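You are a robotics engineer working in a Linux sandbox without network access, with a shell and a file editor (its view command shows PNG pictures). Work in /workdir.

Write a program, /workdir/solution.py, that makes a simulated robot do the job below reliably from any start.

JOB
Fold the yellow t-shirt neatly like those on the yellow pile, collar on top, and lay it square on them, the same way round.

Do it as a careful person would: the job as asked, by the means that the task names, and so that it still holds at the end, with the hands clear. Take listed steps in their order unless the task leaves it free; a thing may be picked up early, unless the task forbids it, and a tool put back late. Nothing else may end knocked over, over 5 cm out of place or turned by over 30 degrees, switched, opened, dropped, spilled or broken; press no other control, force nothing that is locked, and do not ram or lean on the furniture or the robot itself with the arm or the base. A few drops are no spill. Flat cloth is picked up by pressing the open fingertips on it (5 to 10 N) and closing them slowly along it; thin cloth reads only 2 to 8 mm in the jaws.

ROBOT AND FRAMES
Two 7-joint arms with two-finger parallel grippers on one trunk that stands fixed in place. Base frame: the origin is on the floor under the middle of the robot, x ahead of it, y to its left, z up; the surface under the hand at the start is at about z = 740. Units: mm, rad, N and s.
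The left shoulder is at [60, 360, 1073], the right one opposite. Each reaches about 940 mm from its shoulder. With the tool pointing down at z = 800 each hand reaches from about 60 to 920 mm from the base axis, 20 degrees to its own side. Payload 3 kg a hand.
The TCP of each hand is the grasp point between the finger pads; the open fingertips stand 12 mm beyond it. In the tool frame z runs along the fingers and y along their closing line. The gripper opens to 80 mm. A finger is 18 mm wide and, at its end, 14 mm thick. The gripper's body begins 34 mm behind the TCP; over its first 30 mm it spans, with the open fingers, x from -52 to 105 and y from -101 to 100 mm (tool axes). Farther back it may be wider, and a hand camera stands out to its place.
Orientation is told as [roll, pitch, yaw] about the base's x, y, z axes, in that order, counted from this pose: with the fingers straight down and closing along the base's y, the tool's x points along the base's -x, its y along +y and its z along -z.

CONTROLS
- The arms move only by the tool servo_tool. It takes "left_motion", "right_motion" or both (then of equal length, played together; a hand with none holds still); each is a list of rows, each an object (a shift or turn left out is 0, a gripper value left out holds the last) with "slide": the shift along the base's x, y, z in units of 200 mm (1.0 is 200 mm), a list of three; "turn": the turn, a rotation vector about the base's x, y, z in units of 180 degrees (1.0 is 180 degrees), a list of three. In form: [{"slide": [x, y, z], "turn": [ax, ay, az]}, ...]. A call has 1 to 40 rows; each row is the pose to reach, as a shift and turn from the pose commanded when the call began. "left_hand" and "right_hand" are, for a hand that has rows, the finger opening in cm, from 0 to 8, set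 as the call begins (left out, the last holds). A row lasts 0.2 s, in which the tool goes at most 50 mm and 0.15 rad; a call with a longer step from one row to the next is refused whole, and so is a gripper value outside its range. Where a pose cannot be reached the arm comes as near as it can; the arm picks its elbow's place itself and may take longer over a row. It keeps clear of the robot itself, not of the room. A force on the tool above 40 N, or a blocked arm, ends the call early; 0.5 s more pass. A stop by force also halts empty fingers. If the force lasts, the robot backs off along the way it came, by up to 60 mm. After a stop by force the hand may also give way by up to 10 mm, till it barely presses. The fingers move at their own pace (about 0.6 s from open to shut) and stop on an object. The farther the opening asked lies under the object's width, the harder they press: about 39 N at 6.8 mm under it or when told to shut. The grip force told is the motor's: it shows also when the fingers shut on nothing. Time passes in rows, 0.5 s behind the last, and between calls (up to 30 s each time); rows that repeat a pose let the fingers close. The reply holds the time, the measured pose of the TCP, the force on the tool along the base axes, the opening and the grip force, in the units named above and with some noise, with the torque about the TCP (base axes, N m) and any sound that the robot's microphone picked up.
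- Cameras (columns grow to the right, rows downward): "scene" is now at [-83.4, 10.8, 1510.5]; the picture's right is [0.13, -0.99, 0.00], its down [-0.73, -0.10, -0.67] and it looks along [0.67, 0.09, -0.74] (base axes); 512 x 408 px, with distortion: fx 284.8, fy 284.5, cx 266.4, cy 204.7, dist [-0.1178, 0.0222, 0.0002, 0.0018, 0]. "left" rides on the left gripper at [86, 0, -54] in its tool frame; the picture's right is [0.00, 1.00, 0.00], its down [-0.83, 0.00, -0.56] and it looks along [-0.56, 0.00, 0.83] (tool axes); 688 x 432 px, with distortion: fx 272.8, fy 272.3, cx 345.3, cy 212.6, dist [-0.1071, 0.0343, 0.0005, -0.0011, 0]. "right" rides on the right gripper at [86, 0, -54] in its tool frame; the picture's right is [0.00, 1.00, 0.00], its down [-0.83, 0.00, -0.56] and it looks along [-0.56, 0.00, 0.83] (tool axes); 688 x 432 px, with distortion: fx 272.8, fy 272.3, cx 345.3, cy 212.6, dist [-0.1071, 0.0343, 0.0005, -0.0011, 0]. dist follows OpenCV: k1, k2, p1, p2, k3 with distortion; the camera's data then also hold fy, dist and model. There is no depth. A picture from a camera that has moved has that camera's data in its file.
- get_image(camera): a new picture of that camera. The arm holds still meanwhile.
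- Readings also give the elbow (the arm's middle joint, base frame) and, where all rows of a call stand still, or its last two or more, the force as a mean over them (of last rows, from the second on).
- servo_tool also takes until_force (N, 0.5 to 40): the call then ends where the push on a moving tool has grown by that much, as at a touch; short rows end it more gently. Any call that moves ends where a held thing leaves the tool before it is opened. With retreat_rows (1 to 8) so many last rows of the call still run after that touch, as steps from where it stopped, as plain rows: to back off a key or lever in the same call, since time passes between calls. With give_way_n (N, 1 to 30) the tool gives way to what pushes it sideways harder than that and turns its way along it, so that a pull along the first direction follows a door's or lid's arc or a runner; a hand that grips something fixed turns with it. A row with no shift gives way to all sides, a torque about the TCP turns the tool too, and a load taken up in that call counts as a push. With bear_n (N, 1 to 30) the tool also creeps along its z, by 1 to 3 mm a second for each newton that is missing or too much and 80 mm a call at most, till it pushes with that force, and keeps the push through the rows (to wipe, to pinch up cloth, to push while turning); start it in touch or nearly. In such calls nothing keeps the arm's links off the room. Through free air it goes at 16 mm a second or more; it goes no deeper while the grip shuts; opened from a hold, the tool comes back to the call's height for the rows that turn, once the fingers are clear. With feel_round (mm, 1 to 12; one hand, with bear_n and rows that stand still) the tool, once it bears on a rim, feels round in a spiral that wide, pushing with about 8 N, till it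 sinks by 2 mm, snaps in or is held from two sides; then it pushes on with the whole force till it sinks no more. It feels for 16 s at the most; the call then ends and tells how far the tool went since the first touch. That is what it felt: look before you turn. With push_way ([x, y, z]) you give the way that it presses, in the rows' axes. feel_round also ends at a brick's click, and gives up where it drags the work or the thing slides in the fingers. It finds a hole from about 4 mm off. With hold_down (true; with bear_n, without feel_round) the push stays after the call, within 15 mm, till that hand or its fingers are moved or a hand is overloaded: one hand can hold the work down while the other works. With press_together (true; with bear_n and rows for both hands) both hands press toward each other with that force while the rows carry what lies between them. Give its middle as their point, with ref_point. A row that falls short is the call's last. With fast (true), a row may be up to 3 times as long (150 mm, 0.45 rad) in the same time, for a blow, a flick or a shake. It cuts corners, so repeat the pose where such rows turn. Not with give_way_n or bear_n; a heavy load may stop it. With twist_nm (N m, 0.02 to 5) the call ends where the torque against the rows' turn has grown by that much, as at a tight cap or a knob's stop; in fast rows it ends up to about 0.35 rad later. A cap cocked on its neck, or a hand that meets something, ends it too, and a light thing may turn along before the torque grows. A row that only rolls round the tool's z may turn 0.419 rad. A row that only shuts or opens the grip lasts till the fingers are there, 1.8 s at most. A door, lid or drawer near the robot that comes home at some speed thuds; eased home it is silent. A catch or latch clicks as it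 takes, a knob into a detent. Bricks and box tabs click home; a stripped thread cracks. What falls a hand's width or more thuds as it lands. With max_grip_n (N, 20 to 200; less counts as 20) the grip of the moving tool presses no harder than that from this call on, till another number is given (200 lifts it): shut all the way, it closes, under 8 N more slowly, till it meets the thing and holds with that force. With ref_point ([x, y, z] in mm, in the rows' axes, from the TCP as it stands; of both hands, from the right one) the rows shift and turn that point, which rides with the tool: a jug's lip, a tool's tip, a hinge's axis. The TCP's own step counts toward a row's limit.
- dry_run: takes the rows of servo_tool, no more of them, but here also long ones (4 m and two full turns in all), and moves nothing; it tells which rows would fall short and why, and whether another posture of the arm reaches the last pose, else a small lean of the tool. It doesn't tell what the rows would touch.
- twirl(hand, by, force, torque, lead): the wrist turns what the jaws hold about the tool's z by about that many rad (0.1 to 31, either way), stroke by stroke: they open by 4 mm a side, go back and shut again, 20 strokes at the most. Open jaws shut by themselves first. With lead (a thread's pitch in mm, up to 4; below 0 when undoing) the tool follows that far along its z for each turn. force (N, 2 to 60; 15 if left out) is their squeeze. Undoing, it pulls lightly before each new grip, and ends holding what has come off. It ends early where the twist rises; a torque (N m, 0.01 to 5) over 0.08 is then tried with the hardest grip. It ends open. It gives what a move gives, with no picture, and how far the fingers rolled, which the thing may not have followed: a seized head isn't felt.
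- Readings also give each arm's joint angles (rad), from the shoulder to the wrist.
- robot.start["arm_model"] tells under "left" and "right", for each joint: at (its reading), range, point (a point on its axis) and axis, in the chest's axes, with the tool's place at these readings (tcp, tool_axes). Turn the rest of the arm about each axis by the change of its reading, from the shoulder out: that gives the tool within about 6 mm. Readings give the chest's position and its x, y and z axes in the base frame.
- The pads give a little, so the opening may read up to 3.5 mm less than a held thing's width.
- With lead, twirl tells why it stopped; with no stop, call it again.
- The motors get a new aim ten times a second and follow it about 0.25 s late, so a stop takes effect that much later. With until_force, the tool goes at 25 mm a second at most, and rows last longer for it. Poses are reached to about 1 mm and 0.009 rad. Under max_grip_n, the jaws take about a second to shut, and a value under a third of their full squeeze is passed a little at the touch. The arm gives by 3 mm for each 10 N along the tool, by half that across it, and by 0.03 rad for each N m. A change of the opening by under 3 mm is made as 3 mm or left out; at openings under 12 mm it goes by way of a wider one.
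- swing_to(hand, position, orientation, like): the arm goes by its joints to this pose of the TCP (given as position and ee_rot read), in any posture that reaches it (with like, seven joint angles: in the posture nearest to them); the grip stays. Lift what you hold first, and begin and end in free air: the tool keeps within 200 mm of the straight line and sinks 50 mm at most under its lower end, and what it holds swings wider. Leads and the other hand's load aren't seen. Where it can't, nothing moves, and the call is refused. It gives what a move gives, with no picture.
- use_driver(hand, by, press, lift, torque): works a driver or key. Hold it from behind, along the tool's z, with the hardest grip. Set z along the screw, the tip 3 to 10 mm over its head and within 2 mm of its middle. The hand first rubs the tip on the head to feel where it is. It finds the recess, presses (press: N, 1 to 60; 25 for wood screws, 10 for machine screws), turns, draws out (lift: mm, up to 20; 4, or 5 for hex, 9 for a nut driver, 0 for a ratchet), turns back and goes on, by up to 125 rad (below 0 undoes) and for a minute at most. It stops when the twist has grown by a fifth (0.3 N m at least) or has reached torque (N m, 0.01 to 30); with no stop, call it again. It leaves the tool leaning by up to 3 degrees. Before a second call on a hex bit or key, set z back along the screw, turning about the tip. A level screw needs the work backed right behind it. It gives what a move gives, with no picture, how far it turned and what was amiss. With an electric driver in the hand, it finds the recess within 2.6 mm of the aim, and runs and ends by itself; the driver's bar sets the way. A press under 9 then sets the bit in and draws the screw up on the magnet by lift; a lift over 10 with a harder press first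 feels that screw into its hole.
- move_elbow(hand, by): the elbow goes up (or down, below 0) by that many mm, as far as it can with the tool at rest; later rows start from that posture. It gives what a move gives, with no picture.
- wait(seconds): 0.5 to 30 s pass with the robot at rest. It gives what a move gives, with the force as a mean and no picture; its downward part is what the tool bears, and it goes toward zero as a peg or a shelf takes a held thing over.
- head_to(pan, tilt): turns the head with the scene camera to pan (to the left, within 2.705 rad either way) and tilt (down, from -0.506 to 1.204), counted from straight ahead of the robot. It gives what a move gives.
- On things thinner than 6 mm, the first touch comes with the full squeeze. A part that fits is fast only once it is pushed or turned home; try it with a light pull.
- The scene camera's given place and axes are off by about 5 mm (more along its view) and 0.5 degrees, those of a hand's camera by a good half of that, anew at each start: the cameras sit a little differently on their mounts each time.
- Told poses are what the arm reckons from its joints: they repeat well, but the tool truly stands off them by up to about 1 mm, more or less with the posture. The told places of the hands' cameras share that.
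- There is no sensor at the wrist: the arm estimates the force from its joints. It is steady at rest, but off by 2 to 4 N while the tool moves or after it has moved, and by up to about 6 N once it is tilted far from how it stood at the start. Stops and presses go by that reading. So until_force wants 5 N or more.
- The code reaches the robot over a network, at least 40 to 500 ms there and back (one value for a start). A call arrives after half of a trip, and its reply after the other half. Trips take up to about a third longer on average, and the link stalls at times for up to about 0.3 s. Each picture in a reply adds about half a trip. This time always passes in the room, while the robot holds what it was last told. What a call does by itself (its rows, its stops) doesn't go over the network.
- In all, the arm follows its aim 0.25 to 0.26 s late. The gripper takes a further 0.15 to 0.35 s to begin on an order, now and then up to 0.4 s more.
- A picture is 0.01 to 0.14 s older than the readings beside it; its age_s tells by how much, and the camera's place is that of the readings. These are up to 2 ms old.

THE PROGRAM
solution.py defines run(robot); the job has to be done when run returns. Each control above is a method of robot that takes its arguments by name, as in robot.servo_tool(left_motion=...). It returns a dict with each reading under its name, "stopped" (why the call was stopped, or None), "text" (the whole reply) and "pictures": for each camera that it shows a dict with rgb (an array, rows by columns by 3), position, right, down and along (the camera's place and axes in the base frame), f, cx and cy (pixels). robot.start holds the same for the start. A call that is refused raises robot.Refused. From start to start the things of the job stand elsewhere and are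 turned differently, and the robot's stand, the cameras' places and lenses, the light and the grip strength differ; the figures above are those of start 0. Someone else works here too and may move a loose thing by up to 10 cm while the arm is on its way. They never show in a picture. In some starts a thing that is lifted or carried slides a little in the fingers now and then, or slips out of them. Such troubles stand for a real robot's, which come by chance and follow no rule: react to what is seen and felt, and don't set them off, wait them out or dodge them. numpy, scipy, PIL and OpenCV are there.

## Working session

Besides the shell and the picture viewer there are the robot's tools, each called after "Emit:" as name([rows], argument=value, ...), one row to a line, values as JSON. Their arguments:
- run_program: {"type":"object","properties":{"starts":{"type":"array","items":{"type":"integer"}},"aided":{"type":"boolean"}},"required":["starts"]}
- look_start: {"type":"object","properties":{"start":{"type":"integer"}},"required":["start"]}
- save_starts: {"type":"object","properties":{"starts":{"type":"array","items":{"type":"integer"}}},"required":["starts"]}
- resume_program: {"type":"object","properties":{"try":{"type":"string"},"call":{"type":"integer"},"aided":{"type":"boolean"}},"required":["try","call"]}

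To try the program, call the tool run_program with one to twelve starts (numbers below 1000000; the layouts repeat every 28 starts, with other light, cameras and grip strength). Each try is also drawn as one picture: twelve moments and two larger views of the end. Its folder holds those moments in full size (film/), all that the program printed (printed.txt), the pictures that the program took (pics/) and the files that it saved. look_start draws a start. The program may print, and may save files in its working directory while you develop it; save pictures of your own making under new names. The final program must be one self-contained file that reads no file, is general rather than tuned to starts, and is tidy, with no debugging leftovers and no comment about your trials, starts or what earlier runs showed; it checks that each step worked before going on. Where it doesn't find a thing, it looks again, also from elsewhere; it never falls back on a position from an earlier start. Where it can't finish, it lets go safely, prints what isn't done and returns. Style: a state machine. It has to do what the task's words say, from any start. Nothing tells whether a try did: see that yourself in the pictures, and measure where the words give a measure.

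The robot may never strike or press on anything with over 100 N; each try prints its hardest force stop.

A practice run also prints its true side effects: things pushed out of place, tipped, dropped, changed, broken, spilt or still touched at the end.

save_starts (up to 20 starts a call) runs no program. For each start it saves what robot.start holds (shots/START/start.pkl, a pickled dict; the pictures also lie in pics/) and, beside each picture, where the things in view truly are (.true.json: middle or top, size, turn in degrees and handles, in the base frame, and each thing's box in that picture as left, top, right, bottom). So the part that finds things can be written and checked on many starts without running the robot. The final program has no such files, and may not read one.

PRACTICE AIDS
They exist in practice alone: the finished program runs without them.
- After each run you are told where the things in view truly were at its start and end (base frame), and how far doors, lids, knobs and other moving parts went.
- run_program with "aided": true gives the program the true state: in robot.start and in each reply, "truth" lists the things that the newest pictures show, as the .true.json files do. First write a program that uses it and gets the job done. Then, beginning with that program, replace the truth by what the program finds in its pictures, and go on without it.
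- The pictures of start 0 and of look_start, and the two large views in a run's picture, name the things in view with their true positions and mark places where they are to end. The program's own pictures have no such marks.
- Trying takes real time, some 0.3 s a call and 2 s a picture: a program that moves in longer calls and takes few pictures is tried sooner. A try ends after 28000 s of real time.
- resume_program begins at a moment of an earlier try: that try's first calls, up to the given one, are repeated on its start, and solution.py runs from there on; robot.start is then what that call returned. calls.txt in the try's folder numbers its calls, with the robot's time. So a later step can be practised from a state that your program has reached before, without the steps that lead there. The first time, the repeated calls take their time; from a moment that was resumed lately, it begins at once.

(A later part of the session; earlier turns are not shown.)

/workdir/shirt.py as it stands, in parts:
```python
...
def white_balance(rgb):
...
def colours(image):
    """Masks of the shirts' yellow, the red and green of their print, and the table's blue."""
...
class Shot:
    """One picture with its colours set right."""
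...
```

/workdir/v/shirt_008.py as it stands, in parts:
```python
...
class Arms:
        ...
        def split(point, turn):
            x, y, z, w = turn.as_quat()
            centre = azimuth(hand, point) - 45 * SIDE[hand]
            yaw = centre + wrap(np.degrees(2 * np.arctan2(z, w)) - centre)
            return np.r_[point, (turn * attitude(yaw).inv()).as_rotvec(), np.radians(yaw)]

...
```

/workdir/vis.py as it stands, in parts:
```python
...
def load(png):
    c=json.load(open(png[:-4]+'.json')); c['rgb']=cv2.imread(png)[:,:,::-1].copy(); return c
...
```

```bash
cd /workdir; sed -n 960,1393p shirt.py
```

```text
        arms.move({"left": [self.viewpoint("left", (540 + aside, 180), 520)],
                   "right": [self.viewpoint("right", (540 + aside, -330), 520)]}, grip={h: 80 for h in HANDS}, rest=1)
        plan = self.shot("right").plan(TABLE)
        table = nearest(blobs(plan.table, 100000), (600, -200), "table")
        self.near = np.median([GRID[:, j, 0][table[:, j]].min() for j in np.flatnonzero(table.any(0))])
        self.top = (GRID[..., 0] > self.near + 3) & (GRID[..., 0] < self.near + 700)
        self.top &= GRID[..., 1] > GRID[table][:, 1].min()
        things = [GRID[mask].mean(0) for mask in blobs(plan.cloth & self.top, 8000)]
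        if len(things) < 2:
            raise Setback("the shirt and the pile were not both found")
        heap, pile = max(things, key=lambda p: p[1]), min(things, key=lambda p: p[1])
        arms.move({"left": [self.viewpoint("left", heap, 450 + aside)],
                   "right": [self.viewpoint("right", pile, 400 + aside)]}, rest=1)
        self.measure_pile(self.shot("right"), pile)
        shot = self.shot("left")
        table = nearest(blobs(shot.plan(TABLE).table & self.top, 50000), heap, "table")
        self.left_edge = np.median([GRID[i, :, 1][table[i]].max() for i in np.flatnonzero(table.any(1))])
        self.top &= GRID[..., 1] < self.left_edge + 20
        arms.play["left"] = np.interp(self.left_edge, [470, 570], [0.45, 1.1])
        self.slant, self.duck_yaw, self.duck_lean = (10, 0, 55) if self.near < 440 else (3, 45, 60)
        self.measure_basket(shot, heap)
        self.heap = GRID[self.shirt_in(shot.plan(RIM + 15))].mean(0)
        note("near", self.near, "left", self.left_edge, "heap", self.heap.round())  # dev
        return self.pick_up

    def pick_up(self):
        """Lift the shirt out of the basket, after a last look from close by."""
        arms, hand = self.arms, "left"
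        seen = GRID[self.shirt_in(self.look(hand, self.heap, 330).plan(RIM + 15))].mean(0)
        note("heap shift", (seen - self.heap).round())  # dev
        if not self.lifted and np.linalg.norm(seen - self.heap) > 30:
            raise Setback("the shirt has been moved")
        arms.move({hand: [reaching(hand, at(self.heap, z), 0) for z in (RIM + 80, RIM + 8 - 11 * self.misses)]})
        if not arms.close([hand]):
            self.misses = min(self.misses + 1, 3)
            raise Setback("the grip in the basket caught nothing")
        self.lifted, self.regrasps, self.hem_hands, self.misses = True, [], set(), 0
        arms.move({hand: [reaching(hand, at(self.heap, 1150), 0, least=10)]})
        return self.shake_out

    def shake_out(self):
        """Pass the shirt from hand to hand by its lowest point till it hangs between two far corners."""
        arms = self.arms
        holder = min(arms.holding)
        hand = OTHER[holder]
        top = np.array([560, -20, 1450] if holder == "left" else [590, -190, 1450])
        if abs(arms.now["head pan, tilt"][1] - 0.5) > 0.05:
            arms.call("head_to", pan=-0.1, tilt=0.5)
        arms.move({holder: [(top, sideways(holder, -50))],
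                   hand: [((top[0] - 60, top[1] + SIDE[hand] * 280, 1170), sideways(hand))]}, grip={hand: 80}, rest=2)
        if holder == "right" and not self.room_made:
            return self.make_room
        if len(self.regrasps) > 6:
            return self.put_down
        if forced("put"): return self.put_down  # dev
        tip, ahead = self.lowest_point(holder)
        tip[2] += 12 * self.misses
        arms.move({hand: [(tip - 100 * ahead, None), (tip + (8 + 6 * min(self.misses, 2)) * ahead, None)]}, step=45)
        if not arms.close([hand]):
            arms.move({hand: [(tip - 200 * ahead, None)]}, grip={hand: 80}, pause=3)
            self.misses = (self.misses + 1) % 5
            return self.shake_out if self.misses else self.put_down
        self.misses = 0
        self.regrasps.append(hand)
        self.hem_hands = {self.regrasps[0]}
        self.span = np.linalg.norm(tip - arms.position(holder))
        note("regrasp", len(self.regrasps), hand, "length %.0f" % self.span)  # dev
        if len(self.regrasps) >= 3 and self.span > 425 or len(self.regrasps) >= 4 and self.span > 350:
            return self.find_corner
        reach = max(0.4 * self.span, 70)
        arms.move({h: [((top[0], -70 + SIDE[h] * reach, 1300), sideways(h, -45))] for h in HANDS})
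        arms.stay([holder], rows=4, grip={holder: 80})
        return self.shake_out

    def make_room(self):
        """Slide the emptied basket to the table's left edge."""
        self.find_basket(self.basket.origin)
        self.basket_home = self.basket_home or self.basket
        self.slide_basket(Frame((self.basket.origin[0], min(self.left_edge, 500) - self.basket_width / 2 - 10), 0))
        self.room_made = True
        return self.shake_out if self.arms.holding else self.search

    def find_corner(self):
        """Lay the shirt down as a triangle, keep the hem's corner and take the triangle's tip."""
        arms, half = self.arms, 0.445 * self.span
        x = max(self.near + 10, 420)
        y = -50 - SIDE[self.regrasps[0]] * (x - 420)
        arms.move({h: [((560, y + SIDE[h] * 0.9 * half, 1250), sideways(h, -40)),
                       reaching(h, (x + 270, y + SIDE[h] * half, 1080), -80 * SIDE[h], least=20)]
                   for h in HANDS}, rest=2)
        arms.move({h: [reaching(h, (x + dx, y + SIDE[h] * half, z), -85 * SIDE[h], least=6)
                       for dx, z in ((230, 1010), (40, 830), (0, 795))] for h in HANDS}, step=35)
        arms.call("head_to", pan=-0.15, tilt=0.8)
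        points = GRID[self.shirt_in(self.shot("scene").plan(TABLE + 8))]
        apex = (points[points[:, 0] > points[:, 0].max() - 45][:, 1].mean() - y) / half
        keeper = self.regrasps[0]
        if self.span > 425 and apex * SIDE[keeper] < -0.15:
            keeper = OTHER[keeper]
        hand, self.hem_hands = OTHER[keeper], {keeper}
        note("hem hand", keeper, "apex at %.2f" % apex)  # dev
        self.let_go([hand], 60)
        shot = self.look(hand, (x + 150, y + SIDE[hand] * 20), 400, -60 * SIDE[hand])
        spot, outward = self.spot_on_edge(self.shirt_in(shot.plan(TABLE + 8)), hand)
        yaw = easy_yaw(hand, spot) + wrap(heading(outward) - 90 - easy_yaw(hand, spot), 180)
        self.pinch({hand: Pinch(0, spot, yaw, self.low_pose(hand, spot, yaw)[1], yaw)}, 36, thickness=8)
        end = np.array([np.clip(self.near + 60, 420, 500), -50])
        span = self.lay_out(end, 90, {h: -85 * SIDE[h] for h in HANDS}, 390, 340)
        self.expected = [0] if span < 300 else [100 * SIDE[hand]]
        self.holds = []
        return self.inspect

    def spot_on_edge(self, mask, hand):
        """Where `hand` can pinch the far edge that runs from the other hand, and the way out of the cloth there."""
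        held = self.arms.position(OTHER[hand])[:2]
        points = GRID[mask] - held
        distance = np.linalg.norm(points, axis=1)
        angle = np.degrees(np.arctan2(points[:, 0], points[:, 1] * SIDE[hand]))
        edge = angle[(distance > 150) & (distance < 300)].max(initial=0)
        if not 10 < edge < 120:
            raise Setback("the shirt does not lie as a triangle")
        on_edge = (distance > 100) & (distance < 310) & (distance * np.radians(edge - angle) < 22)
        corner = points[on_edge][distance[on_edge].argmax()]
        along = unit(corner)
        outward = perp(along) * -SIDE[hand]
        spot = held + along * max(np.linalg.norm(corner) - 35, 200)
        while np.linalg.norm(spot - shoulder(hand)[:2]) > 815 and np.linalg.norm(spot - held) > 180:
            spot -= 5 * along
        band = np.abs((GRID[mask] - spot) @ along) < 8
        note("corner edge %.0f" % edge, (held + corner).round())  # dev
        return spot + outward * (((GRID[mask][band] - spot) @ outward).max() - 6), outward

    def inspect(self):
        """See how the shirt lies and choose what it needs next."""
        plan = self.look("right", self.lies_around).plan(TABLE + 6)
        mask = self.shirt_in(plan)
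        score, guess = search_outline(mask, plan.red & mask, self.expected, ~self.top)
        self.shirt = shirt = Spread(mask, guess)
        self.face_up = area(plan.red & mask) > 300
        note("inspect %.0f up %d" % (score, self.face_up), shirt)  # dev
        shoulders = np.linalg.norm(shirt.shoulder(1) - shirt.shoulder(-1))
        if score < (1000 if self.holds else 800) or shoulders < 190 or len(self.holds) > 7:
            return self.pick_corner
        last = None if self.face_up or not self.holds else self.holds[-1]
        if last == "hem" and shirt.overlap > 0.9 and shirt.top_gap < 24 and abs(wrap(shirt.angle + 97)) < 25:
            shirt.centre_on_collar()
            self.folds = []
            return self.fold_side
        if last == "shoulders" and shirt.overlap > 0.7 and abs(wrap(shirt.angle - 180)) < 50:
            return self.take_hem
        return self.take_shoulders

    def pick_corner(self):
        """Lift the shirt off the table by the point that looks most like a corner of its hem."""
        mask = self.shirt.mask
        depth = distance_map(mask)
        rim = (depth < -11) & (depth > -15) & (GRID[..., 0] > self.near + 25)
        points, costs = GRID[rim], 300 * squareness(mask)[rim]
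        costs += np.maximum(np.min([np.linalg.norm(points - shoulder(h)[:2], axis=1) for h in HANDS], 0) - 780, 0)
        spot = points[np.argmin(costs + 20 * self.cramped(points))]
        inward = heading(GRID[mask][np.linalg.norm(GRID[mask] - spot, axis=1) < 60].mean(0) - spot)
        pinches = {h: self.plan_pinch(h, spot, inward, 0.3) for h in HANDS}
        hand = min(HANDS, key=lambda h: pinches[h].cost + (h == "left") * (40 - max(spot[1], 0) / 2))
        self.lift(hand, pinches[hand], 44, 12)
        if self.shirt.local(spot)[1] < LENGTH / 2:
            self.regrasps, self.hem_hands = [hand], {hand}
        return self.shake_out

    def take_shoulders(self):
        """Lay the shirt out by its shoulders, on its face; if it would end face up, first lay it along the table.

        From there the hands can take the shoulders the other way round.
        """
        spots = [self.shirt.shoulder(side) for side in (-1, 1)]
        hold = self.plan_hold(spots, np.array([max(self.near + 70, 420), -50]), 90, 1.0, 220)
        if hold.ends_face_up and self.holds[-1:] != ["along"]:
            hold = self.plan_hold(spots, self.trail_end(160, 360, 170), 180 - self.slant, 1.0, 0)
        if hold.cost > 350:
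            return self.pick_corner
        self.hem_hands = set()
        self.take_and_lay(hold, 345, 2 * SHOULDER + 70)
        self.holds.append("shoulders" if hold.line == 90 else "along")
        self.expected = [180 if hold.line == 90 else 85]
        return self.inspect

    def take_hem(self):
        """Lay the shirt out by its hem, along the table, ready for folding."""
        spots = [self.shirt.hem(side) for side in (-1, 1)]
        hold = self.plan_hold(spots, self.trail_end(143, 400, 228), 180 - self.slant, 0.6, 400)
        if hold.cost > 350:
            return self.take_shoulders
        self.hem_hands = set(HANDS)
        self.take_and_lay(hold, 390, 340)
        self.holds.append("hem")
        self.expected = [-90]
        return self.inspect

    # ---- states: folding and stacking

    def fold_side(self):
        """Fold the nearer side in, or else the other one, by the hem's corner and the sleeve."""
        shirt, opening, edges = self.shirt, 34, FOLD_EDGES.copy()
        side = -self.folds[0] if self.folds else 1 if shirt.u[0] < 0 else -1
        places = shirt.world(shirt.inner)
        allowed = (places[:, 0] > self.near + 14) & (np.linalg.norm(places - shoulder("right")[:2], axis=1) < 835)
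        spots = [shirt.hem(side), shirt.corner([0.8 * side, 0.6], shirt.inner[allowed])]
        closing = shirt.angle + 90
        pinches = {h: self.plan_pinch(h, shirt.world(spot), closing, 2.0) for h, spot in zip(HANDS, spots)}
        askew = {h: wrap(pinches[h].yaw + 90 - closing, 180) for h in HANDS}
        if self.folds:
            edges -= 0.5 * self.fold_error(-side)
        # A pinch that has to turn straight on its way twists the flap and so takes up cloth.
        edges += 0.35 * np.abs([askew[h] for h in HANDS])
        crease = np.column_stack([side * (edges - [14, 4]), FOLD_LEVELS])
        outward = -side * perp(unit(crease[1] - crease[0]))
        note("side", side, np.round(spots).tolist(), edges.round())  # dev
        self.hem_hands = {"left"}
        self.pinch(pinches, opening)
        ends, rises = {}, {}
        for h, spot in zip(HANDS, spots):
            flap = (spot - crease[0]) @ outward
            end = shirt.world(spot - (2 * flap - opening / 2 - 10) * outward)
            ends[h], rises[h] = at(end, TABLE + 42 + 5 * len(self.folds)), 0.85 * flap
        self.swing_over(ends, {h: pinches[h].yaw - askew[h] for h in HANDS}, rises)
        self.let_go(HANDS, 24, -side * 25 * shirt.u)
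        self.folds.append(side)
        self.cuff = shirt.local(ends["right"])
        return self.check_side

    def fold_error(self, side):
        """How much farther out than planned a folded edge lies, at the hem and at the sleeve."""
        levels = np.arange(40, 341, 20)
        line = np.polyfit(levels, [self.shirt.edge(side, level) for level in levels], 1)
        return np.polyval(line, FOLD_LEVELS) - FOLD_EDGES

    def check_side(self):
        """Pat the sleeve down and measure the fold."""
        shirt, side = self.shirt, self.folds[-1]
        self.arms.move({"left": [parked("left")]})
        self.pat(shirt, self.cuff + np.array([[-15, -25], [-15, 5], [12, -10]]) * [side, 1], TABLE + 22)
        shirt.see(self.shirt_in(self.look("right", shirt.world([0, LENGTH / 2]), 420).plan(TABLE + 8)))
        note("edges", [round(shirt.edge(s, v)) for s in (-1, 1) for v in (30, 200, 320, 370)], "error", self.fold_error(side).round())  # dev
        if len(self.folds) == 1:
            crooked = (np.abs(self.fold_error(side)) > [26, 20]).any()
            return self.start_over if self.must_redo(["the first fold is off"] * int(crooked)) else self.fold_side
        self.strip = Block(shirt.mask, shirt.angle)
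        note("strip", self.strip)  # dev
        fits = 146 < shirt.width(200) < 178 and 163 < shirt.width(320) < 205 and self.strip.length > 375
        fits = fits and not forced("strip")  # dev
        return self.start_over if self.must_redo(["the side folds are off"] * (not fits)) else self.fold_in_half

    def fold_in_half(self):
        """Fold the hem's end over onto the collar's end."""
        strip, hand = self.strip, "right"
        self.hem_level = 2 * strip.length - 476
        end = strip.world([0, self.hem_level])
        pinch = self.plan_pinch(hand, strip.world([0, 16]), strip.angle, 2.0, end)
        self.hem_hands = set()
        self.pinch({hand: pinch}, 56, thickness=14, scoop=strip.angle)
        self.swing_over({hand: at(end, TABLE + 52)}, {hand: pinch.end_yaw}, {hand: 145})
        self.let_go([hand], 44, 35 * strip.v)
        return self.check_packet

    def check_packet(self):
        """Pat the hem down and compare the folded shirt with those on the pile."""
        strip, pile = self.strip, self.pile
        self.pat(strip, [0, self.hem_level] + np.array([[0, 10], [-32, -5], [32, -5], [0, -40]]), TABLE + 30)
        self.shirt.see(self.shirt_in(self.look("right", strip.world([0, 0.75 * strip.length]), 360).plan(TABLE + 16)))
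        self.packet = packet = Block(self.shirt.mask, strip.angle)
        note("packet", packet)  # dev
        tests = {"it is too narrow or too wide": not -16 < packet.width - pile.width < 22,
                 "it is too short or too long": not -20 < packet.length - pile.length < 16,
                 "it is not square": packet.sticks_out > 14 or packet.fill < 0.9}
        return self.start_over if self.must_redo([flaw for flaw, found in tests.items() if found]) else self.stack

    def stack(self):
        """Lift the folded shirt by the middle of its fold and trail it onto the pile, which turns it front up."""
        arms, packet, hand = self.arms, self.packet, "right"
        self.find_pile()
        pile = self.pile
        hang = packet.local(GRID[packet.mask])[:, 1].max() - 14
        end = pile.world([0, 20 + (pile.length - packet.length) / 2])
        turned = wrap(pile.angle - packet.angle + 180)
        pinch = self.plan_pinch(hand, packet.world([0, 14]), packet.angle, 3.0, end, turned)
        self.hem_hands = set()
        self.pinch({hand: pinch}, 56, thickness=26, scoop=packet.angle)
        arms.move({hand: [reaching(hand, at(pinch.point + along * hang * packet.v, TABLE + 15 + up * hang), pinch.yaw)
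                          for along, up in ((0.15, 0.35), (0.4, 0.75), (0.75, 1.0), (0.8, 1.35))]}, step=30)
        self.shot("scene")  # dev

        def pose(along, height, lean=0):
            return leaning(hand, at(end + along * pile.v, PILE_TOP + height), pinch.yaw + turned, pile.angle, lean)

        arms.move({hand: [pose(hang + 22, hang + 45)]}, step=30, rest=4)
        self.shot("scene")  # dev
        arms.move({hand: [pose(hang + 12, hang - 5), pose(45, 65, 30), pose(0, 32, 30)]}, step=20, rest=1)
        self.let_go([hand], 40, -20 * pile.v)
        return self.check_pile

    def check_pile(self):
        """Pat and smooth the shirt on the pile and see whether it lies as it should."""
        self.flaws = self.flaws_on_pile()
        if CRUMPLED not in self.flaws:
            spots = [(0, 28), (-45, 30), (45, 30), (30, 120), (-30, 120), (-30, 170), (30, 170)]
            self.pat(self.pile, spots, PILE_TOP + 26)
            self.smooth(self.pile, (45, 105, 165), PILE_TOP + 26)
            self.flaws = self.flaws_on_pile()
        if self.must_redo(self.flaws):
            return self.take_off
        self.stacked = True
        return self.return_basket

    def return_basket(self):
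        """Slide the basket back to where it stood."""
        if self.basket_away:
            self.find_basket(self.basket.origin)
            self.slide_basket(self.basket_home)
            self.basket_away = False
        return None

    # ---- states: after a setback

    def start_over(self):
        """Lift a badly folded shirt by its collar, so that it falls open."""
        shirt = self.shirt
        spot = shirt.world(shirt.corner([0, 1], shirt.inner[np.abs(shirt.inner[:, 0]) < 25]))
        self.lift("right", self.plan_pinch("right", spot, shirt.angle, 0.3), 44, 14)
        return self.shake_out

    def take_off(self):
        """Lift the shirt off the pile again."""
        spot = self.pile.world([0, (0.65, 0.35, 0.5)[self.setbacks % 3] * self.pile.length])
        self.lift("right", self.plan_pinch("right", spot, self.pile.angle + 90, 0.3), 50, 36, PILE_TOP)
        return self.shake_out

    def put_down(self):
        """Lower the hanging shirt onto the free middle of the table."""
        hand = min(self.arms.holding)
        x, side = max(self.near + 200, 560), SIDE[hand]
        self.arms.move({OTHER[hand]: [parked(OTHER[hand])]})
        self.arms.move({hand: [reaching(hand, (x, -60 + side * y, z), -60 * side, least=10)
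                               for y, z in ((-80, 1230), (80, TABLE + 70))]})
        self.let_go([hand], 80)
        return self.search

    def search(self):
        """Look for the shirt in the basket and on the table; failing that, it lies on the pile."""
        self.holds, self.expected = [], []
        plan = self.look("left", self.basket.origin - [0, 60], 420).plan(RIM)
        inside = blobs(plan.cloth & (self.to_basket < -58), 1200)
        if inside:
            self.heap = GRID[inside[0]].mean(0)
            return self.pick_up
        if not self.room_made:
            return self.make_room
        for y in (-100, -400):
            plan = self.look("right", (self.near + 280, y), 520).plan(TABLE + 15)
            found = blobs(plan.cloth & self.top & (self.to_pile > 60), 5000)
            if found:
                self.lies_around = GRID[found[0]].mean(0)
                return self.inspect
        return self.take_off

    def recover(self):
        """Bring the hands up and apart; go on with the shirt if one still holds it, else look for it."""
        arms = self.arms
        if len(arms.holding) == 2:
            arms.stay(["left"], rows=4, grip={"left": 60})
        free = [h for h in HANDS if h not in arms.holding]
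        arms.move({h: [(arms.position(h) + [0, 0, 8], None)] for h in HANDS}, grip={h: 56 for h in free}, rest=3)
        apart = max(320 - np.linalg.norm(arms.position("left") - arms.position("right")), 0) / 2
        ways = {}
        for h in HANDS:
            x, y, z = arms.position(h) + [0, SIDE[h] * apart, 0]
            ways[h] = [((x, y, max(z, TABLE + 150)), None),
                       reaching(h, (max(x, 520), y, max(z, 1000)), arms.yaw(h), least=15)]
        arms.move(ways)
        for hand in free:
            arms.park(hand)
        return self.go_on()

    def go_on(self):
        """The state to go on with after a setback."""
        if self.out_of_time() or self.stacked:
            return self.put_down if self.arms.holding else self.return_basket
        if not self.lifted:
            return self.survey
        if self.again:
            return self.again
        if not self.arms.holding:
            return self.search
        self.regrasps = list(self.arms.holding & self.hem_hands)
        return self.shake_out if self.setbacks % 4 else self.put_down

    def step(self, state):
        """Run one state and give the next; a step that failed before it gripped anything is tried once more."""
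        ending = (self.recover, self.put_down, self.check_pile, self.return_basket)
        repeatable = (self.fold_side, self.check_side, self.fold_in_half, self.check_packet, self.stack,
                      self.check_pile)
        if self.out_of_time() and state not in ending:
            state = self.recover
        grips = self.arms.grips
        note("STATE", state.__name__)  # dev
        if STOP and self.arms.now["time"] > STOP: return None  # dev
        try:
            return state()
        except (Setback, self.arms.robot.Refused, ValueError, IndexError, TypeError, cv2.error) as trouble:
            print("Setback in %s: %s." % (state.__name__, trouble))
            note("SETBACK", trouble if isinstance(trouble, Setback) else __import__("traceback").format_exc())  # dev
        self.setbacks += 1
        if state != self.recover:
            untouched = self.arms.grips == grips and state in repeatable
            self.again = state if untouched and state != self.again else None
        return self.recover if self.setbacks < MOST_SETBACKS + 4 else None

    def finish(self):
        """Leave nothing in the hands and tell what is not done."""
        for hand in sorted(self.arms.holding):
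            self.arms.call("servo_tool", **{hand + "_motion": [{}] * 4, hand + "_hand": 8})
        if not self.stacked:
            print("Not done: the shirt does not lie folded on the pile.")
        elif self.flaws:
            print("Not done: the shirt lies on the pile, but %s." % " and ".join(self.flaws))
        else:
            print("Done: the shirt lies folded and square on the pile, collar on top.")
        if self.basket_away:
            print("Not done: the basket is not back in its place.")


def run(robot):
    job = Job(robot)
    state = job.survey
    while state:
        state = job.step(state)
    job.finish()
```

Emit:
save_starts(starts=[140,143,146,148,150,151,154,155,157,160,161,163,164,165,166,167,169,170,172,173])

```text
shots/140: start.pkl, pics/000_scene.true.json, pics/000_right.true.json, pics/000_left.true.json
shots/143: start.pkl, pics/000_scene.true.json, pics/000_right.true.json, pics/000_left.true.json
shots/146: start.pkl, pics/000_scene.true.json, pics/000_right.true.json, pics/000_left.true.json
shots/148: start.pkl, pics/000_scene.true.json, pics/000_right.true.json, pics/000_left.true.json
shots/150: start.pkl, pics/000_scene.true.json, pics/000_right.true.json, pics/000_left.true.json
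shots/151: start.pkl, pics/000_scene.true.json, pics/000_right.true.json, pics/000_left.true.json
shots/154: start.pkl, pics/000_scene.true.json, pics/000_right.true.json, pics/000_left.true.json
shots/155: start.pkl, pics/000_scene.true.json, pics/000_right.true.json, pics/000_left.true.json
shots/157: start.pkl, pics/000_scene.true.json, pics/000_right.true.json, pics/000_left.true.json
shots/160: start.pkl, pics/000_scene.true.json, pics/000_right.true.json, pics/000_left.true.json
shots/161: start.pkl, pics/000_scene.true.json, pics/000_right.true.json, pics/000_left.true.json
shots/163: start.pkl, pics/000_scene.true.json, pics/000_right.true.json, pics/000_left.true.json
shots/164: start.pkl, pics/000_scene.true.json, pics/000_right.true.json, pics/000_left.true.json
shots/165: start.pkl, pics/000_scene.true.json, pics/000_right.true.json, pics/000_left.true.json
shots/166: start.pkl, pics/000_scene.true.json, pics/000_right.true.json, pics/000_left.true.json
shots/167: start.pkl, pics/000_scene.true.json, pics/000_right.true.json, pics/000_left.true.json
shots/169: start.pkl, pics/000_scene.true.json, pics/000_right.true.json, pics/000_left.true.json
shots/170: start.pkl, pics/000_scene.true.json, pics/000_right.true.json, pics/000_left.true.json
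shots/172: start.pkl, pics/000_scene.true.json, pics/000_right.true.json, pics/000_left.true.json
shots/173: start.pkl, pics/000_scene.true.json, pics/000_right.true.json, pics/000_left.true.json
```

```bash
cd /workdir; cat mock.py; cat brief.py; cat show.sh; cat seq.py; cat build.py
```

```text
import sys,pickle,numpy as np,traceback
from scipy.spatial.transform import Rotation as Rot
import shirt as S, kin, hybrid
from vis import load
from sh import pics
class Mock:
    Refused=RuntimeError
    def __init__(s,st):
        s.start=pickle.load(open(f'shots/{st}/start.pkl','rb')); s.ps=pics(f'007_start{st}'); s.n=0
        s.pose={h:(np.array(s.start[h+'_position']),Rot.identity()) for h in S.HANDS}; s.gap={h:80 for h in S.HANDS}; s.t=0; s.ht=(0,.8)
    def reply(s,**k):
        r=dict(time=s.t,stopped=None,text='',**k); r['head pan, tilt']=s.ht
        for h in S.HANDS: r.update({h+'_position':s.pose[h][0].tolist(),h+'_ee_rot':s.pose[h][1].as_euler('xyz').tolist(),h+'_finger_gap':s.gap[h],h+'_wrist_force':[0,0,8],h+'_elbow':[60,360*S.SIDE[h],1400],h+'_joint angles':[.1,.2,.1,2,0,1,0]})
        return r
    def head_to(s,pan,tilt): s.ht=(pan,tilt); s.t+=1; return s.reply()
    def move_elbow(s,**k): return s.reply()
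    def swing_to(s,**k): return s.reply()
    def servo_tool(s,**k):
        for h in S.HANDS:
            rows=k.get(h+'_motion')
            if not rows: continue
            assert 1<=len(rows)<=40
            p0,q0=s.pose[h]; pp,qq=p0,q0; worst=0
            for r in rows:
                p=p0+200*np.array(r['slide']); q=Rot.from_rotvec(np.pi*np.array(r['turn']))*q0
                assert np.linalg.norm(p-pp)<=50 and (q*qq.inv()).magnitude()<=.15,(np.linalg.norm(p-pp),(q*qq.inv()).magnitude())
                pp,qq=p,q; e=S.extension(h,p,q)
                if e>worst: worst,wp=e,(p.round(),q.as_euler('xyz',degrees=True).round())
            if worst>716: print('   UNREACH',hybrid.caller()[3:6],h,'%.0f'%worst,*wp)
            s.pose[h]=(pp,qq)
            if h+'_hand' in k: s.gap[h]=k[h+'_hand']*10 or 3
            n=len(rows)
        s.t+=.2*n+.7; return s.reply()
    def get_image(s,camera):
        c=hybrid.caller(); i=s.n if 'survey' in c else 1 if 'stack' in c or 'flaws_on_pile' in c else 2; s.n+=1
        return s.reply(pictures={camera:load(s.ps[i])})
if __name__=='__main__':
    st,angle,face=int(sys.argv[1]),float(sys.argv[2]),int(sys.argv[3])
    hybrid.install(angle,face); F={x for x in sys.argv[4:]}
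    def forced(n):
        if n in F: F.discard(n); return True
        return False
    S.forced=forced
    def slide(s,goal): s.basket=goal; s.basket_away=True; s.to_basket=S.distance_map(S.filled(goal.world([[-95,-130],[95,-130],[95,130],[-95,130]])))
    S.Job.slide_basket=slide
    S.note=lambda *a:print('#',*a) if '-v' in sys.argv or a[0]=='pinch' and float(a[3].split()[1])>45 or a[0] in('SETBACK','holds') or a[0].startswith('close') else None
    print('=====',sys.argv[1:]); m=Mock(st); S.run(m); print('time',m.t)
import sys,re,glob
run=sys.argv[1]; n=int(sys.argv[2]) if len(sys.argv)>2 else 900
for d in sorted(glob.glob(f'runs/{run}_start*'),key=lambda s:int(s.split('start')[1])):
    if len(sys.argv)>3 and d.split('start')[1] not in sys.argv[3:]: continue
    out=[];t=0;pic=-1
    for l in open(d+'/log.txt'):
        m=re.match(r'\[(\d+)\] t=([\d.]+)',l)
        if m:
            t=float(m[2]); c=m[1]
            if 'STOP' in l and 'until_force' not in l: out.append('STOP@'+c)
            if 'SHORT' in l: out.append('SHORT@'+c)
        if l.startswith('  PIC'): pic=int(l.split()[1])
        if l.startswith('# '):
            l=l[2:].strip()
            if l.startswith('STATE'): out.append(f'|{l[6:]}@{t:.0f}/p{pic+1}' if 'shake' not in l else '.')
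            elif l.startswith(('pinch','near ','corner','VARIANT','basket','pair','shoulders','hem hand','pile')) and not l.startswith('near fold'): pass
            elif l.startswith('regrasp'): w=l.split(); out.append(w[2][0]+w[4])
            else: out.append(l.replace('SETBACK','!!').replace('the ','').replace('overlap ','').replace('face_up','up'))
    print(d.split('start')[1]+':',' '.join(out)[:n]); print()
#!/bin/bash
# show.sh RUN START lo hi
awk -v lo=$3 -v hi=$4 '/^\[/{n=substr($1,2,length($1)-2)+0} n>=lo && n<=hi && !/^  PIC/' runs/$1_start$2/log.txt | sed -E 's/real=[0-9]+ //; s/ SHORT time.*/ SHORT/; s/ like=\[[^]]*\]//; s/ orientation=\[[^]]*\]//' | cut -c1-${5:-330}; echo
import sys,json,re
from vis import *
from sh import pics
from lib0 import balance
def truths(run):
    T={}
    for l in open(f'runs/{run}/log.txt'):
        if l.startswith('  PIC'):
            w=l.split(None,3); T[int(w[1])]=json.loads(w[3])
    return T
def tile(run,i,X=(300,900),Y=(-500,200),s=2.5,z=746,raw=False):
    ps=pics(run); cam=load(ps[i]); g=balance(cam['rgb']); k=1.0/max(np.percentile(cam['rgb'],90)/200,.5); cam['rgb']=np.clip(cam['rgb']*g*k,0,255).astype(np.uint8)
    t=[x for x in truths(run).get(i,[]) if x['name']=='yellow t-shirt']
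    W,H=int((Y[1]-Y[0])/s),int((X[1]-X[0])/s)
    if raw or 'scene' in ps[i]:
        c=project(cam,t[0]['centre']) if t else np.array([256,200]); f=1.25
        M=np.array([[f,0,W/2-f*c[0]],[0,f,H/2-f*c[1]]]); im=cv2.warpAffine(cam['rgb'],M,(W,H),flags=cv2.INTER_CUBIC)
        px=lambda q:M@np.r_[project(cam,q),1]
    else:
        im=top(cam,z,X,Y,s); px=lambda q:((Y[1]-q[1])/s,(X[1]-q[0])/s)
    if t:
        for k,q in enumerate(t[0]['own_corners']+[t[0]['neck']]):
            a,b=px(q); cv2.putText(im,'0123N'[k],(int(a)-4,int(b)+4),0,.4,(255,0,0) if k<2 else (255,255,255),1)
    cv2.putText(im,f"{run.split('start')[1]} p{i}",(3,12),0,.45,(255,0,255),1)
    return im
if __name__=='__main__':
    ims=[]
    for a in sys.argv[3:]:
        st,r=a.split(':'); run=f'{sys.argv[1]}_start{st}'
        for part in r.split(','):
            lo,hi=(part.split('-')*2)[:2]
            ims+=[tile(run,i) for i in range(int(lo),min(int(hi)+1,len(pics(run))))]
    save('v/a.png',sheet(ims,int(sys.argv[2])))
import re,sys
s=''.join(l for l in open('shirt.py') if not l.rstrip().endswith('# dev'))
s=re.sub(r'\n{4,}','\n\n\n',s)
s=re.sub(r'([^\n])\n\n(class |def )',r'\1\n\n\n\2',s) 
s=re.sub(r'(# -{20,}[^\n]*)\n\n\n',r'\1\n\n',s)
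assert 'note(' not in s and 'forced' not in s
open(sys.argv[1] if len(sys.argv)>1 else 'final.py','w').write(s)
print(len(s.split('\n')),'lines; longest',max(map(len,s.split('\n'))))
```

```bash
cd /workdir; cat > t2.py <<'E'
import pickle,numpy as np,cv2,sys,glob
import shirt as S
ims=[]
for s in map(int,sys.argv[1:]):
    d=pickle.load(open(f'shots/{s}/start.pkl','rb')); d0=pickle.load(open(f'shots/{s%28}/start.pkl','rb'))
    print(s,s%28,np.round(np.array(d['left_position'])-d0['left_position'],1),{k:S.white_balance(p['rgb']).round(2).tolist()+[int(np.percentile(p['rgb'],90))] for k,p in d['pictures'].items()})
    row=[]
    for k in('scene','left','right'):
        p=d['pictures'][k]; sh=S.Shot(p,S.white_balance(p['rgb']),k!='scene'); y,r,g,b=S.colours(sh.image)
        m=np.zeros_like(p['rgb']); m[y]=(255,255,0); m[r]=(255,0,0); m[g]=(0,255,0); m[b]=(0,0,160)
        row+=[cv2.resize(x,(int(x.shape[1]*100/x.shape[0]),100),interpolation=cv2.INTER_AREA) for x in(p['rgb'],m)]
    ims.append(np.hstack(row))
n=len(ims)//2
cv2.imwrite('v/a.png',np.hstack([np.vstack(ims[:n]),np.vstack(ims[n:2*n])])[...,::-1])
E
python t2.py 140 143 146 148 150 151 154 155 157 160 161 163 164 165 166 167 169 170 172 173
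```

```text
140 0 [-86.8  -2.1  51.3] {'scene': [1.059999942779541, 1.0, 0.9399999976158142, 179], 'right': [1.0700000524520874, 1.0, 0.949999988079071, 144], 'left': [0.9800000190734863, 1.0, 0.9900000095367432, 128]}
143 3 [-96.  -55.6   3.2] {'scene': [0.949999988079071, 1.0, 0.9599999785423279, 180], 'right': [0.9900000095367432, 1.0, 0.949999988079071, 140], 'left': [0.9700000286102295, 1.0, 0.9599999785423279, 138]}
146 6 [ 79.9 -65.   35.4] {'scene': [1.0, 1.0, 0.9700000286102295, 155], 'right': [0.9700000286102295, 1.0, 0.9900000095367432, 126], 'left': [0.9399999976158142, 1.0, 1.0199999809265137, 113]}
148 8 [ 44.1 -46.   73.6] {'scene': [0.9700000286102295, 1.0, 0.9700000286102295, 142], 'right': [1.0199999809265137, 1.0, 0.9599999785423279, 103], 'left': [0.9900000095367432, 1.0, 1.0299999713897705, 93]}
150 10 [-94.6 -63.5  71.8] {'scene': [0.9599999785423279, 1.0, 0.9900000095367432, 173], 'right': [1.0299999713897705, 1.0, 0.9900000095367432, 152], 'left': [0.9300000071525574, 1.0, 0.9599999785423279, 129]}
151 11 [-135.8  -26.9   46.2] {'scene': [0.9300000071525574, 1.0, 0.9900000095367432, 163], 'right': [0.9599999785423279, 1.0, 0.9800000190734863, 122], 'left': [0.9599999785423279, 1.0, 0.9700000286102295, 120]}
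154 14 [100.2  80.1  44.5] {'scene': [0.9599999785423279, 1.0, 1.0199999809265137, 155], 'right': [0.9300000071525574, 1.0, 1.0399999618530273, 132], 'left': [0.9399999976158142, 1.0, 1.0499999523162842, 107]}
155 15 [ 19.4 -63.9  14. ] {'scene': [0.9700000286102295, 1.0, 1.0099999904632568, 186], 'right': [0.9800000190734863, 1.0, 1.0, 123], 'left': [0.9399999976158142, 1.0, 1.0299999713897705, 118]}
157 17 [ -7.4 -92.4 -16.9] {'scene': [0.9900000095367432, 1.0, 1.0399999618530273, 181], 'right': [0.949999988079071, 1.0, 1.0499999523162842, 147], 'left': [1.0199999809265137, 1.0, 1.0299999713897705, 131]}
160 20 [134.3  72.8   1.5] {'scene': [0.9700000286102295, 1.0, 1.0099999904632568, 152], 'right': [1.0499999523162842, 1.0, 0.9800000190734863, 103], 'left': [1.0, 1.0, 1.0199999809265137, 96]}
161 21 [65.8 19.4 48.5] {'scene': [0.9900000095367432, 1.0, 0.9800000190734863, 184], 'right': [0.9900000095367432, 1.0, 0.9900000095367432, 149], 'left': [0.9599999785423279, 1.0, 1.0199999809265137, 139]}
163 23 [68.3 87.7 93.4] {'scene': [0.9700000286102295, 1.0, 1.0099999904632568, 168], 'right': [1.0, 1.0, 1.0, 99], 'left': [0.949999988079071, 1.0, 1.0199999809265137, 107]}
164 24 [-98.6  -0.2   9.3] {'scene': [0.9599999785423279, 1.0, 0.9800000190734863, 159], 'right': [1.0199999809265137, 1.0, 0.9399999976158142, 145], 'left': [0.9800000190734863, 1.0, 0.9800000190734863, 104]}
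165 25 [-58.1 -81.9  42.3] {'scene': [0.9200000166893005, 1.0, 1.0399999618530273, 151], 'right': [0.9100000262260437, 1.0, 1.0499999523162842, 118], 'left': [0.9200000166893005, 1.0, 1.059999942779541, 108]}
166 26 [-11.7 -21.1  37.4] {'scene': [0.9800000190734863, 1.0, 0.9900000095367432, 149], 'right': [1.0099999904632568, 1.0, 0.9700000286102295, 127], 'left': [1.0, 1.0, 0.9900000095367432, 106]}
167 27 [-27.2 -76.   73.8] {'scene': [0.9900000095367432, 1.0, 0.9800000190734863, 196], 'right': [0.9900000095367432, 1.0, 0.9900000095367432, 171], 'left': [0.9800000190734863, 1.0, 0.9800000190734863, 130]}
169 1 [57.4 47.8 90.2] {'scene': [1.059999942779541, 1.0, 0.9200000166893005, 145], 'right': [1.100000023841858, 1.0, 0.8999999761581421, 142], 'left': [1.0099999904632568, 1.0, 0.9399999976158142, 119]}
170 2 [-107.6  -48.4  -27.3] {'scene': [0.949999988079071, 1.0, 1.0, 148], 'right': [0.9300000071525574, 1.0, 0.9900000095367432, 132], 'left': [0.9599999785423279, 1.0, 1.0099999904632568, 106]}
172 4 [ 23.7  63.4 -67.8] {'scene': [1.0, 1.0, 0.9599999785423279, 141], 'right': [1.0199999809265137, 1.0, 0.9399999976158142, 100], 'left': [1.0099999904632568, 1.0, 0.949999988079071, 115]}
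173 5 [79.1 25.1 -5.7] {'scene': [1.0399999618530273, 1.0, 0.9200000166893005, 158], 'right': [0.9900000095367432, 1.0, 0.9399999976158142, 122], 'left': [0.949999988079071, 1.0, 0.9700000286102295, 119]}
```

View /workdir/v/a.png

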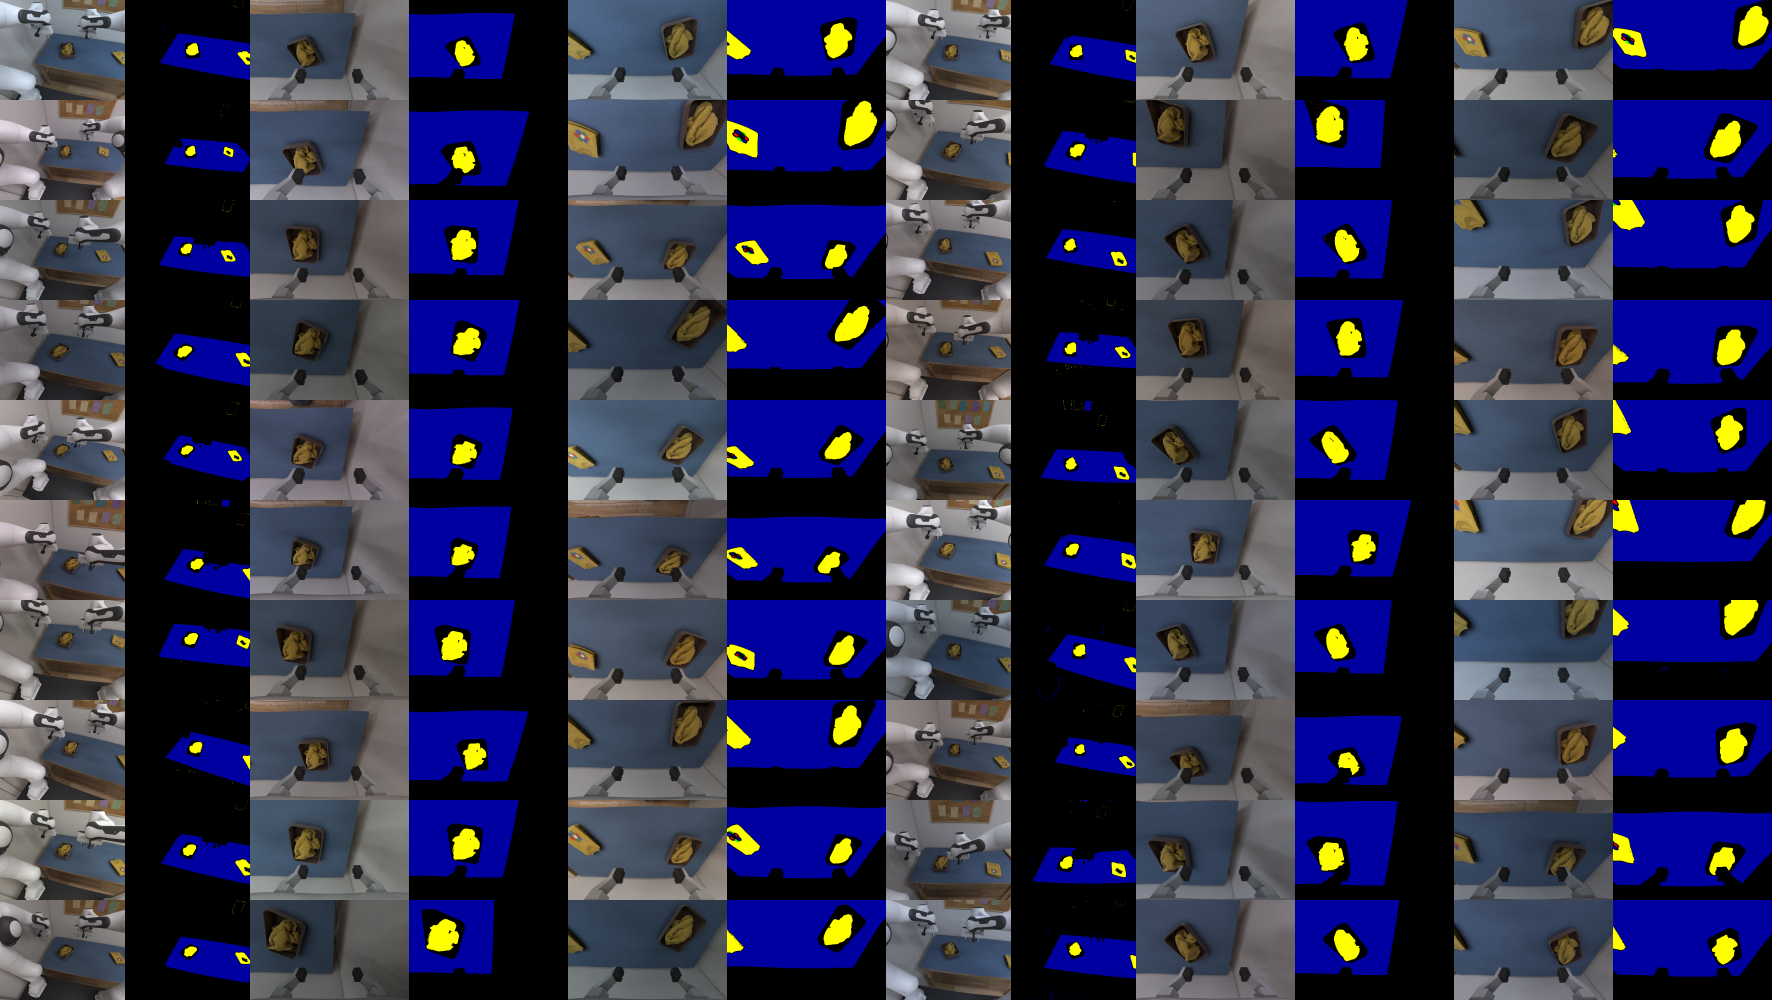

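```bash
cd /workdir; cat > t3.py <<'E'
import json,glob,sys,pickle,numpy as np
def T(s):
    o={}
    for c in('scene','left','right'):
        for t in json.load(open(f'shots/{s}/pics/000_{c}.true.json')) if True else []:
            o.setdefault(t['name'],t)
    return o
for s in sorted(int(x.split('/')[1]) for x in glob.glob('shots/*')):
    try: t=T(s)
    except Exception as e: print(s,e); continue
    if s==0: print(json.dumps(t)[:1500])
    print(s,s%28,' | '.join(f"{k[:14]} {np.round(v.get('centre',v.get('top',[0]))).astype(int).tolist()} {v.get('turn',v.get('turn_deg',''))}" for k,v in t.items() if k!='yellow t-shirt'))
E
python t3.py | cut -c1-1600
```

```text
0 string indices must be integers, not 'str'
1 string indices must be integers, not 'str'
2 string indices must be integers, not 'str'
3 string indices must be integers, not 'str'
4 string indices must be integers, not 'str'
5 string indices must be integers, not 'str'
6 string indices must be integers, not 'str'
7 string indices must be integers, not 'str'
8 string indices must be integers, not 'str'
9 string indices must be integers, not 'str'
10 string indices must be integers, not 'str'
11 string indices must be integers, not 'str'
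12 string indices must be integers, not 'str'
13 string indices must be integers, not 'str'
14 string indices must be integers, not 'str'
15 string indices must be integers, not 'str'
16 string indices must be integers, not 'str'
17 string indices must be integers, not 'str'
18 string indices must be integers, not 'str'
19 string indices must be integers, not 'str'
20 string indices must be integers, not 'str'
21 string indices must be integers, not 'str'
22 string indices must be integers, not 'str'
23 string indices must be integers, not 'str'
24 string indices must be integers, not 'str'
25 string indices must be integers, not 'str'
26 string indices must be integers, not 'str'
27 string indices must be integers, not 'str'
140 string indices must be integers, not 'str'
143 string indices must be integers, not 'str'
146 string indices must be integers, not 'str'
148 string indices must be integers, not 'str'
150 string indices must be integers, not 'str'
151 string indices must be integers, not 'str'
154 string indices must be integers, not 'str'
155 string indices must be integers, not 'str'
157 string indices must be integers, not 'str'
160 string indices must be integers, not 'str'
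161 string indices must be integers, not 'str'
163 string indices must be integers, not 'str'
164 string indices must be integers, not 'str'
165 string indices must be integers, not 'str'
166 string indices must be integers, not 'str'
167 string indices must be integers, not 'str'
169 string indices must be integers, not 'str'
170 string indices must be integers, not 'str'
172 string indices must be integers, not 'str'
173 string indices must be integers, not 'str'
```

```bash
cd /workdir; head -c 1800 shots/140/pics/000_scene.true.json | tr -d ' \n'; echo; python - <<'E'
import json
d=json.load(open('/workdir/shots/140/pics/000_scene.true.json')); print(type(d),list(d))
E
```

```text
{"time_s":0.0,"things":[{"name":"yellowt-shirt","centre":[713.0,156.0,778.0],"corners":[[821.0,177.0,771.0],[669.0,244.0,762.0],[593.0,137.0,747.0],[714.0,74.0,757.0]],"top_z":847.0,"own_corners":[[699.0,122.0,746.0],[691.0,181.0,746.0],[659.0,232.0,746.0],[766.0,128.0,746.0]],"lies_open":0.19,"neck":[710.0,201.0,792.0],"box":[250,176,302,226]},{"name":"feltbasket","centre":[704.0,164.0,770.0],"size":[190.0,260.0,60.0],"yaw":-72.0,"tilt":0,"foot_top_z":[740.0,800.0],"box":[245,173,308,239]}]}
<class 'dict'> ['time_s', 'things']
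```

```bash
cd /workdir; cat > t3.py <<'E'
import json,glob,sys,pickle,numpy as np
def T(s):
    o={}
    for c in('scene','left','right'):
        for t in json.load(open(f'shots/{s}/pics/000_{c}.true.json'))['things']:
            o.setdefault(t['name'],t)
    return o
for s in sorted((int(x.split('/')[1]) for x in glob.glob('shots/*')),key=lambda s:(s%28,s)):
    t=T(s)
    print(s,s%28,' | '.join(f"{k[:14]} {np.round(v.get('centre',v.get('top',[0]))).astype(int).tolist()} {v.get('yaw','')}" for k,v in t.items() if k!='yellow t-shirt'))
E
python t3.py | cut -c1-200
```

```text
0 0 felt basket [704, 164, 770] -72.0
140 0 felt basket [704, 164, 770] -72.0
1 1 felt basket [592, 209, 770] -77.0
169 1 felt basket [592, 209, 770] -77.0
2 2 felt basket [690, 132, 770] -76.0
170 2 felt basket [690, 132, 770] -76.0
3 3 felt basket [656, 108, 770] -81.0
143 3 felt basket [656, 108, 770] -81.0
4 4 felt basket [699, 150, 770] -96.0
172 4 felt basket [699, 150, 770] -96.0
5 5 felt basket [687, 146, 770] -59.0
173 5 felt basket [687, 146, 770] -59.0
6 6 felt basket [652, 195, 770] -97.0
146 6 felt basket [652, 195, 770] -97.0
7 7 felt basket [564, 113, 770] -91.0
8 8 felt basket [555, 257, 770] -116.0
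148 8 felt basket [555, 257, 770] -116.0
9 9 felt basket [715, 191, 770] -106.0
10 10 felt basket [557, 258, 770] -115.0
150 10 felt basket [557, 258, 770] -115.0
11 11 felt basket [698, 131, 770] -113.0
151 11 
12 12 felt basket [539, 313, 770] -77.0
13 13 felt basket [498, 108, 770] -119.0
14 14 felt basket [685, 111, 770] -104.0
154 14 felt basket [685, 111, 770] -104.0
15 15 felt basket [657, 246, 770] -87.0
155 15 felt basket [657, 246, 770] -87.0
16 16 felt basket [696, 112, 770] -81.0
17 17 felt basket [612, 221, 770] -101.0
157 17 felt basket [611, 221, 770] -100.0
18 18 
19 19 felt basket [693, 113, 770] -83.0
20 20 felt basket [583, 175, 770] -116.0
160 20 felt basket [583, 175, 770] -116.0
21 21 felt basket [635, 180, 770] -76.0
161 21 felt basket [635, 180, 770] -76.0
22 22 felt basket [508, 174, 770] -93.0
23 23 felt basket [556, 137, 770] -105.0
163 23 felt basket [556, 137, 770] -105.0
24 24 felt basket [584, 243, 770] -67.0
164 24 felt basket [584, 243, 770] -67.0
25 25 felt basket [602, 156, 770] -87.0
165 25 felt basket [602, 156, 770] -87.0
26 26 felt basket [677, 138, 770] -65.0
166 26 felt basket [677, 138, 770] -65.0
27 27 felt basket [624, 238, 770] -97.0
167 27 felt basket [624, 238, 770] -97.0
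```

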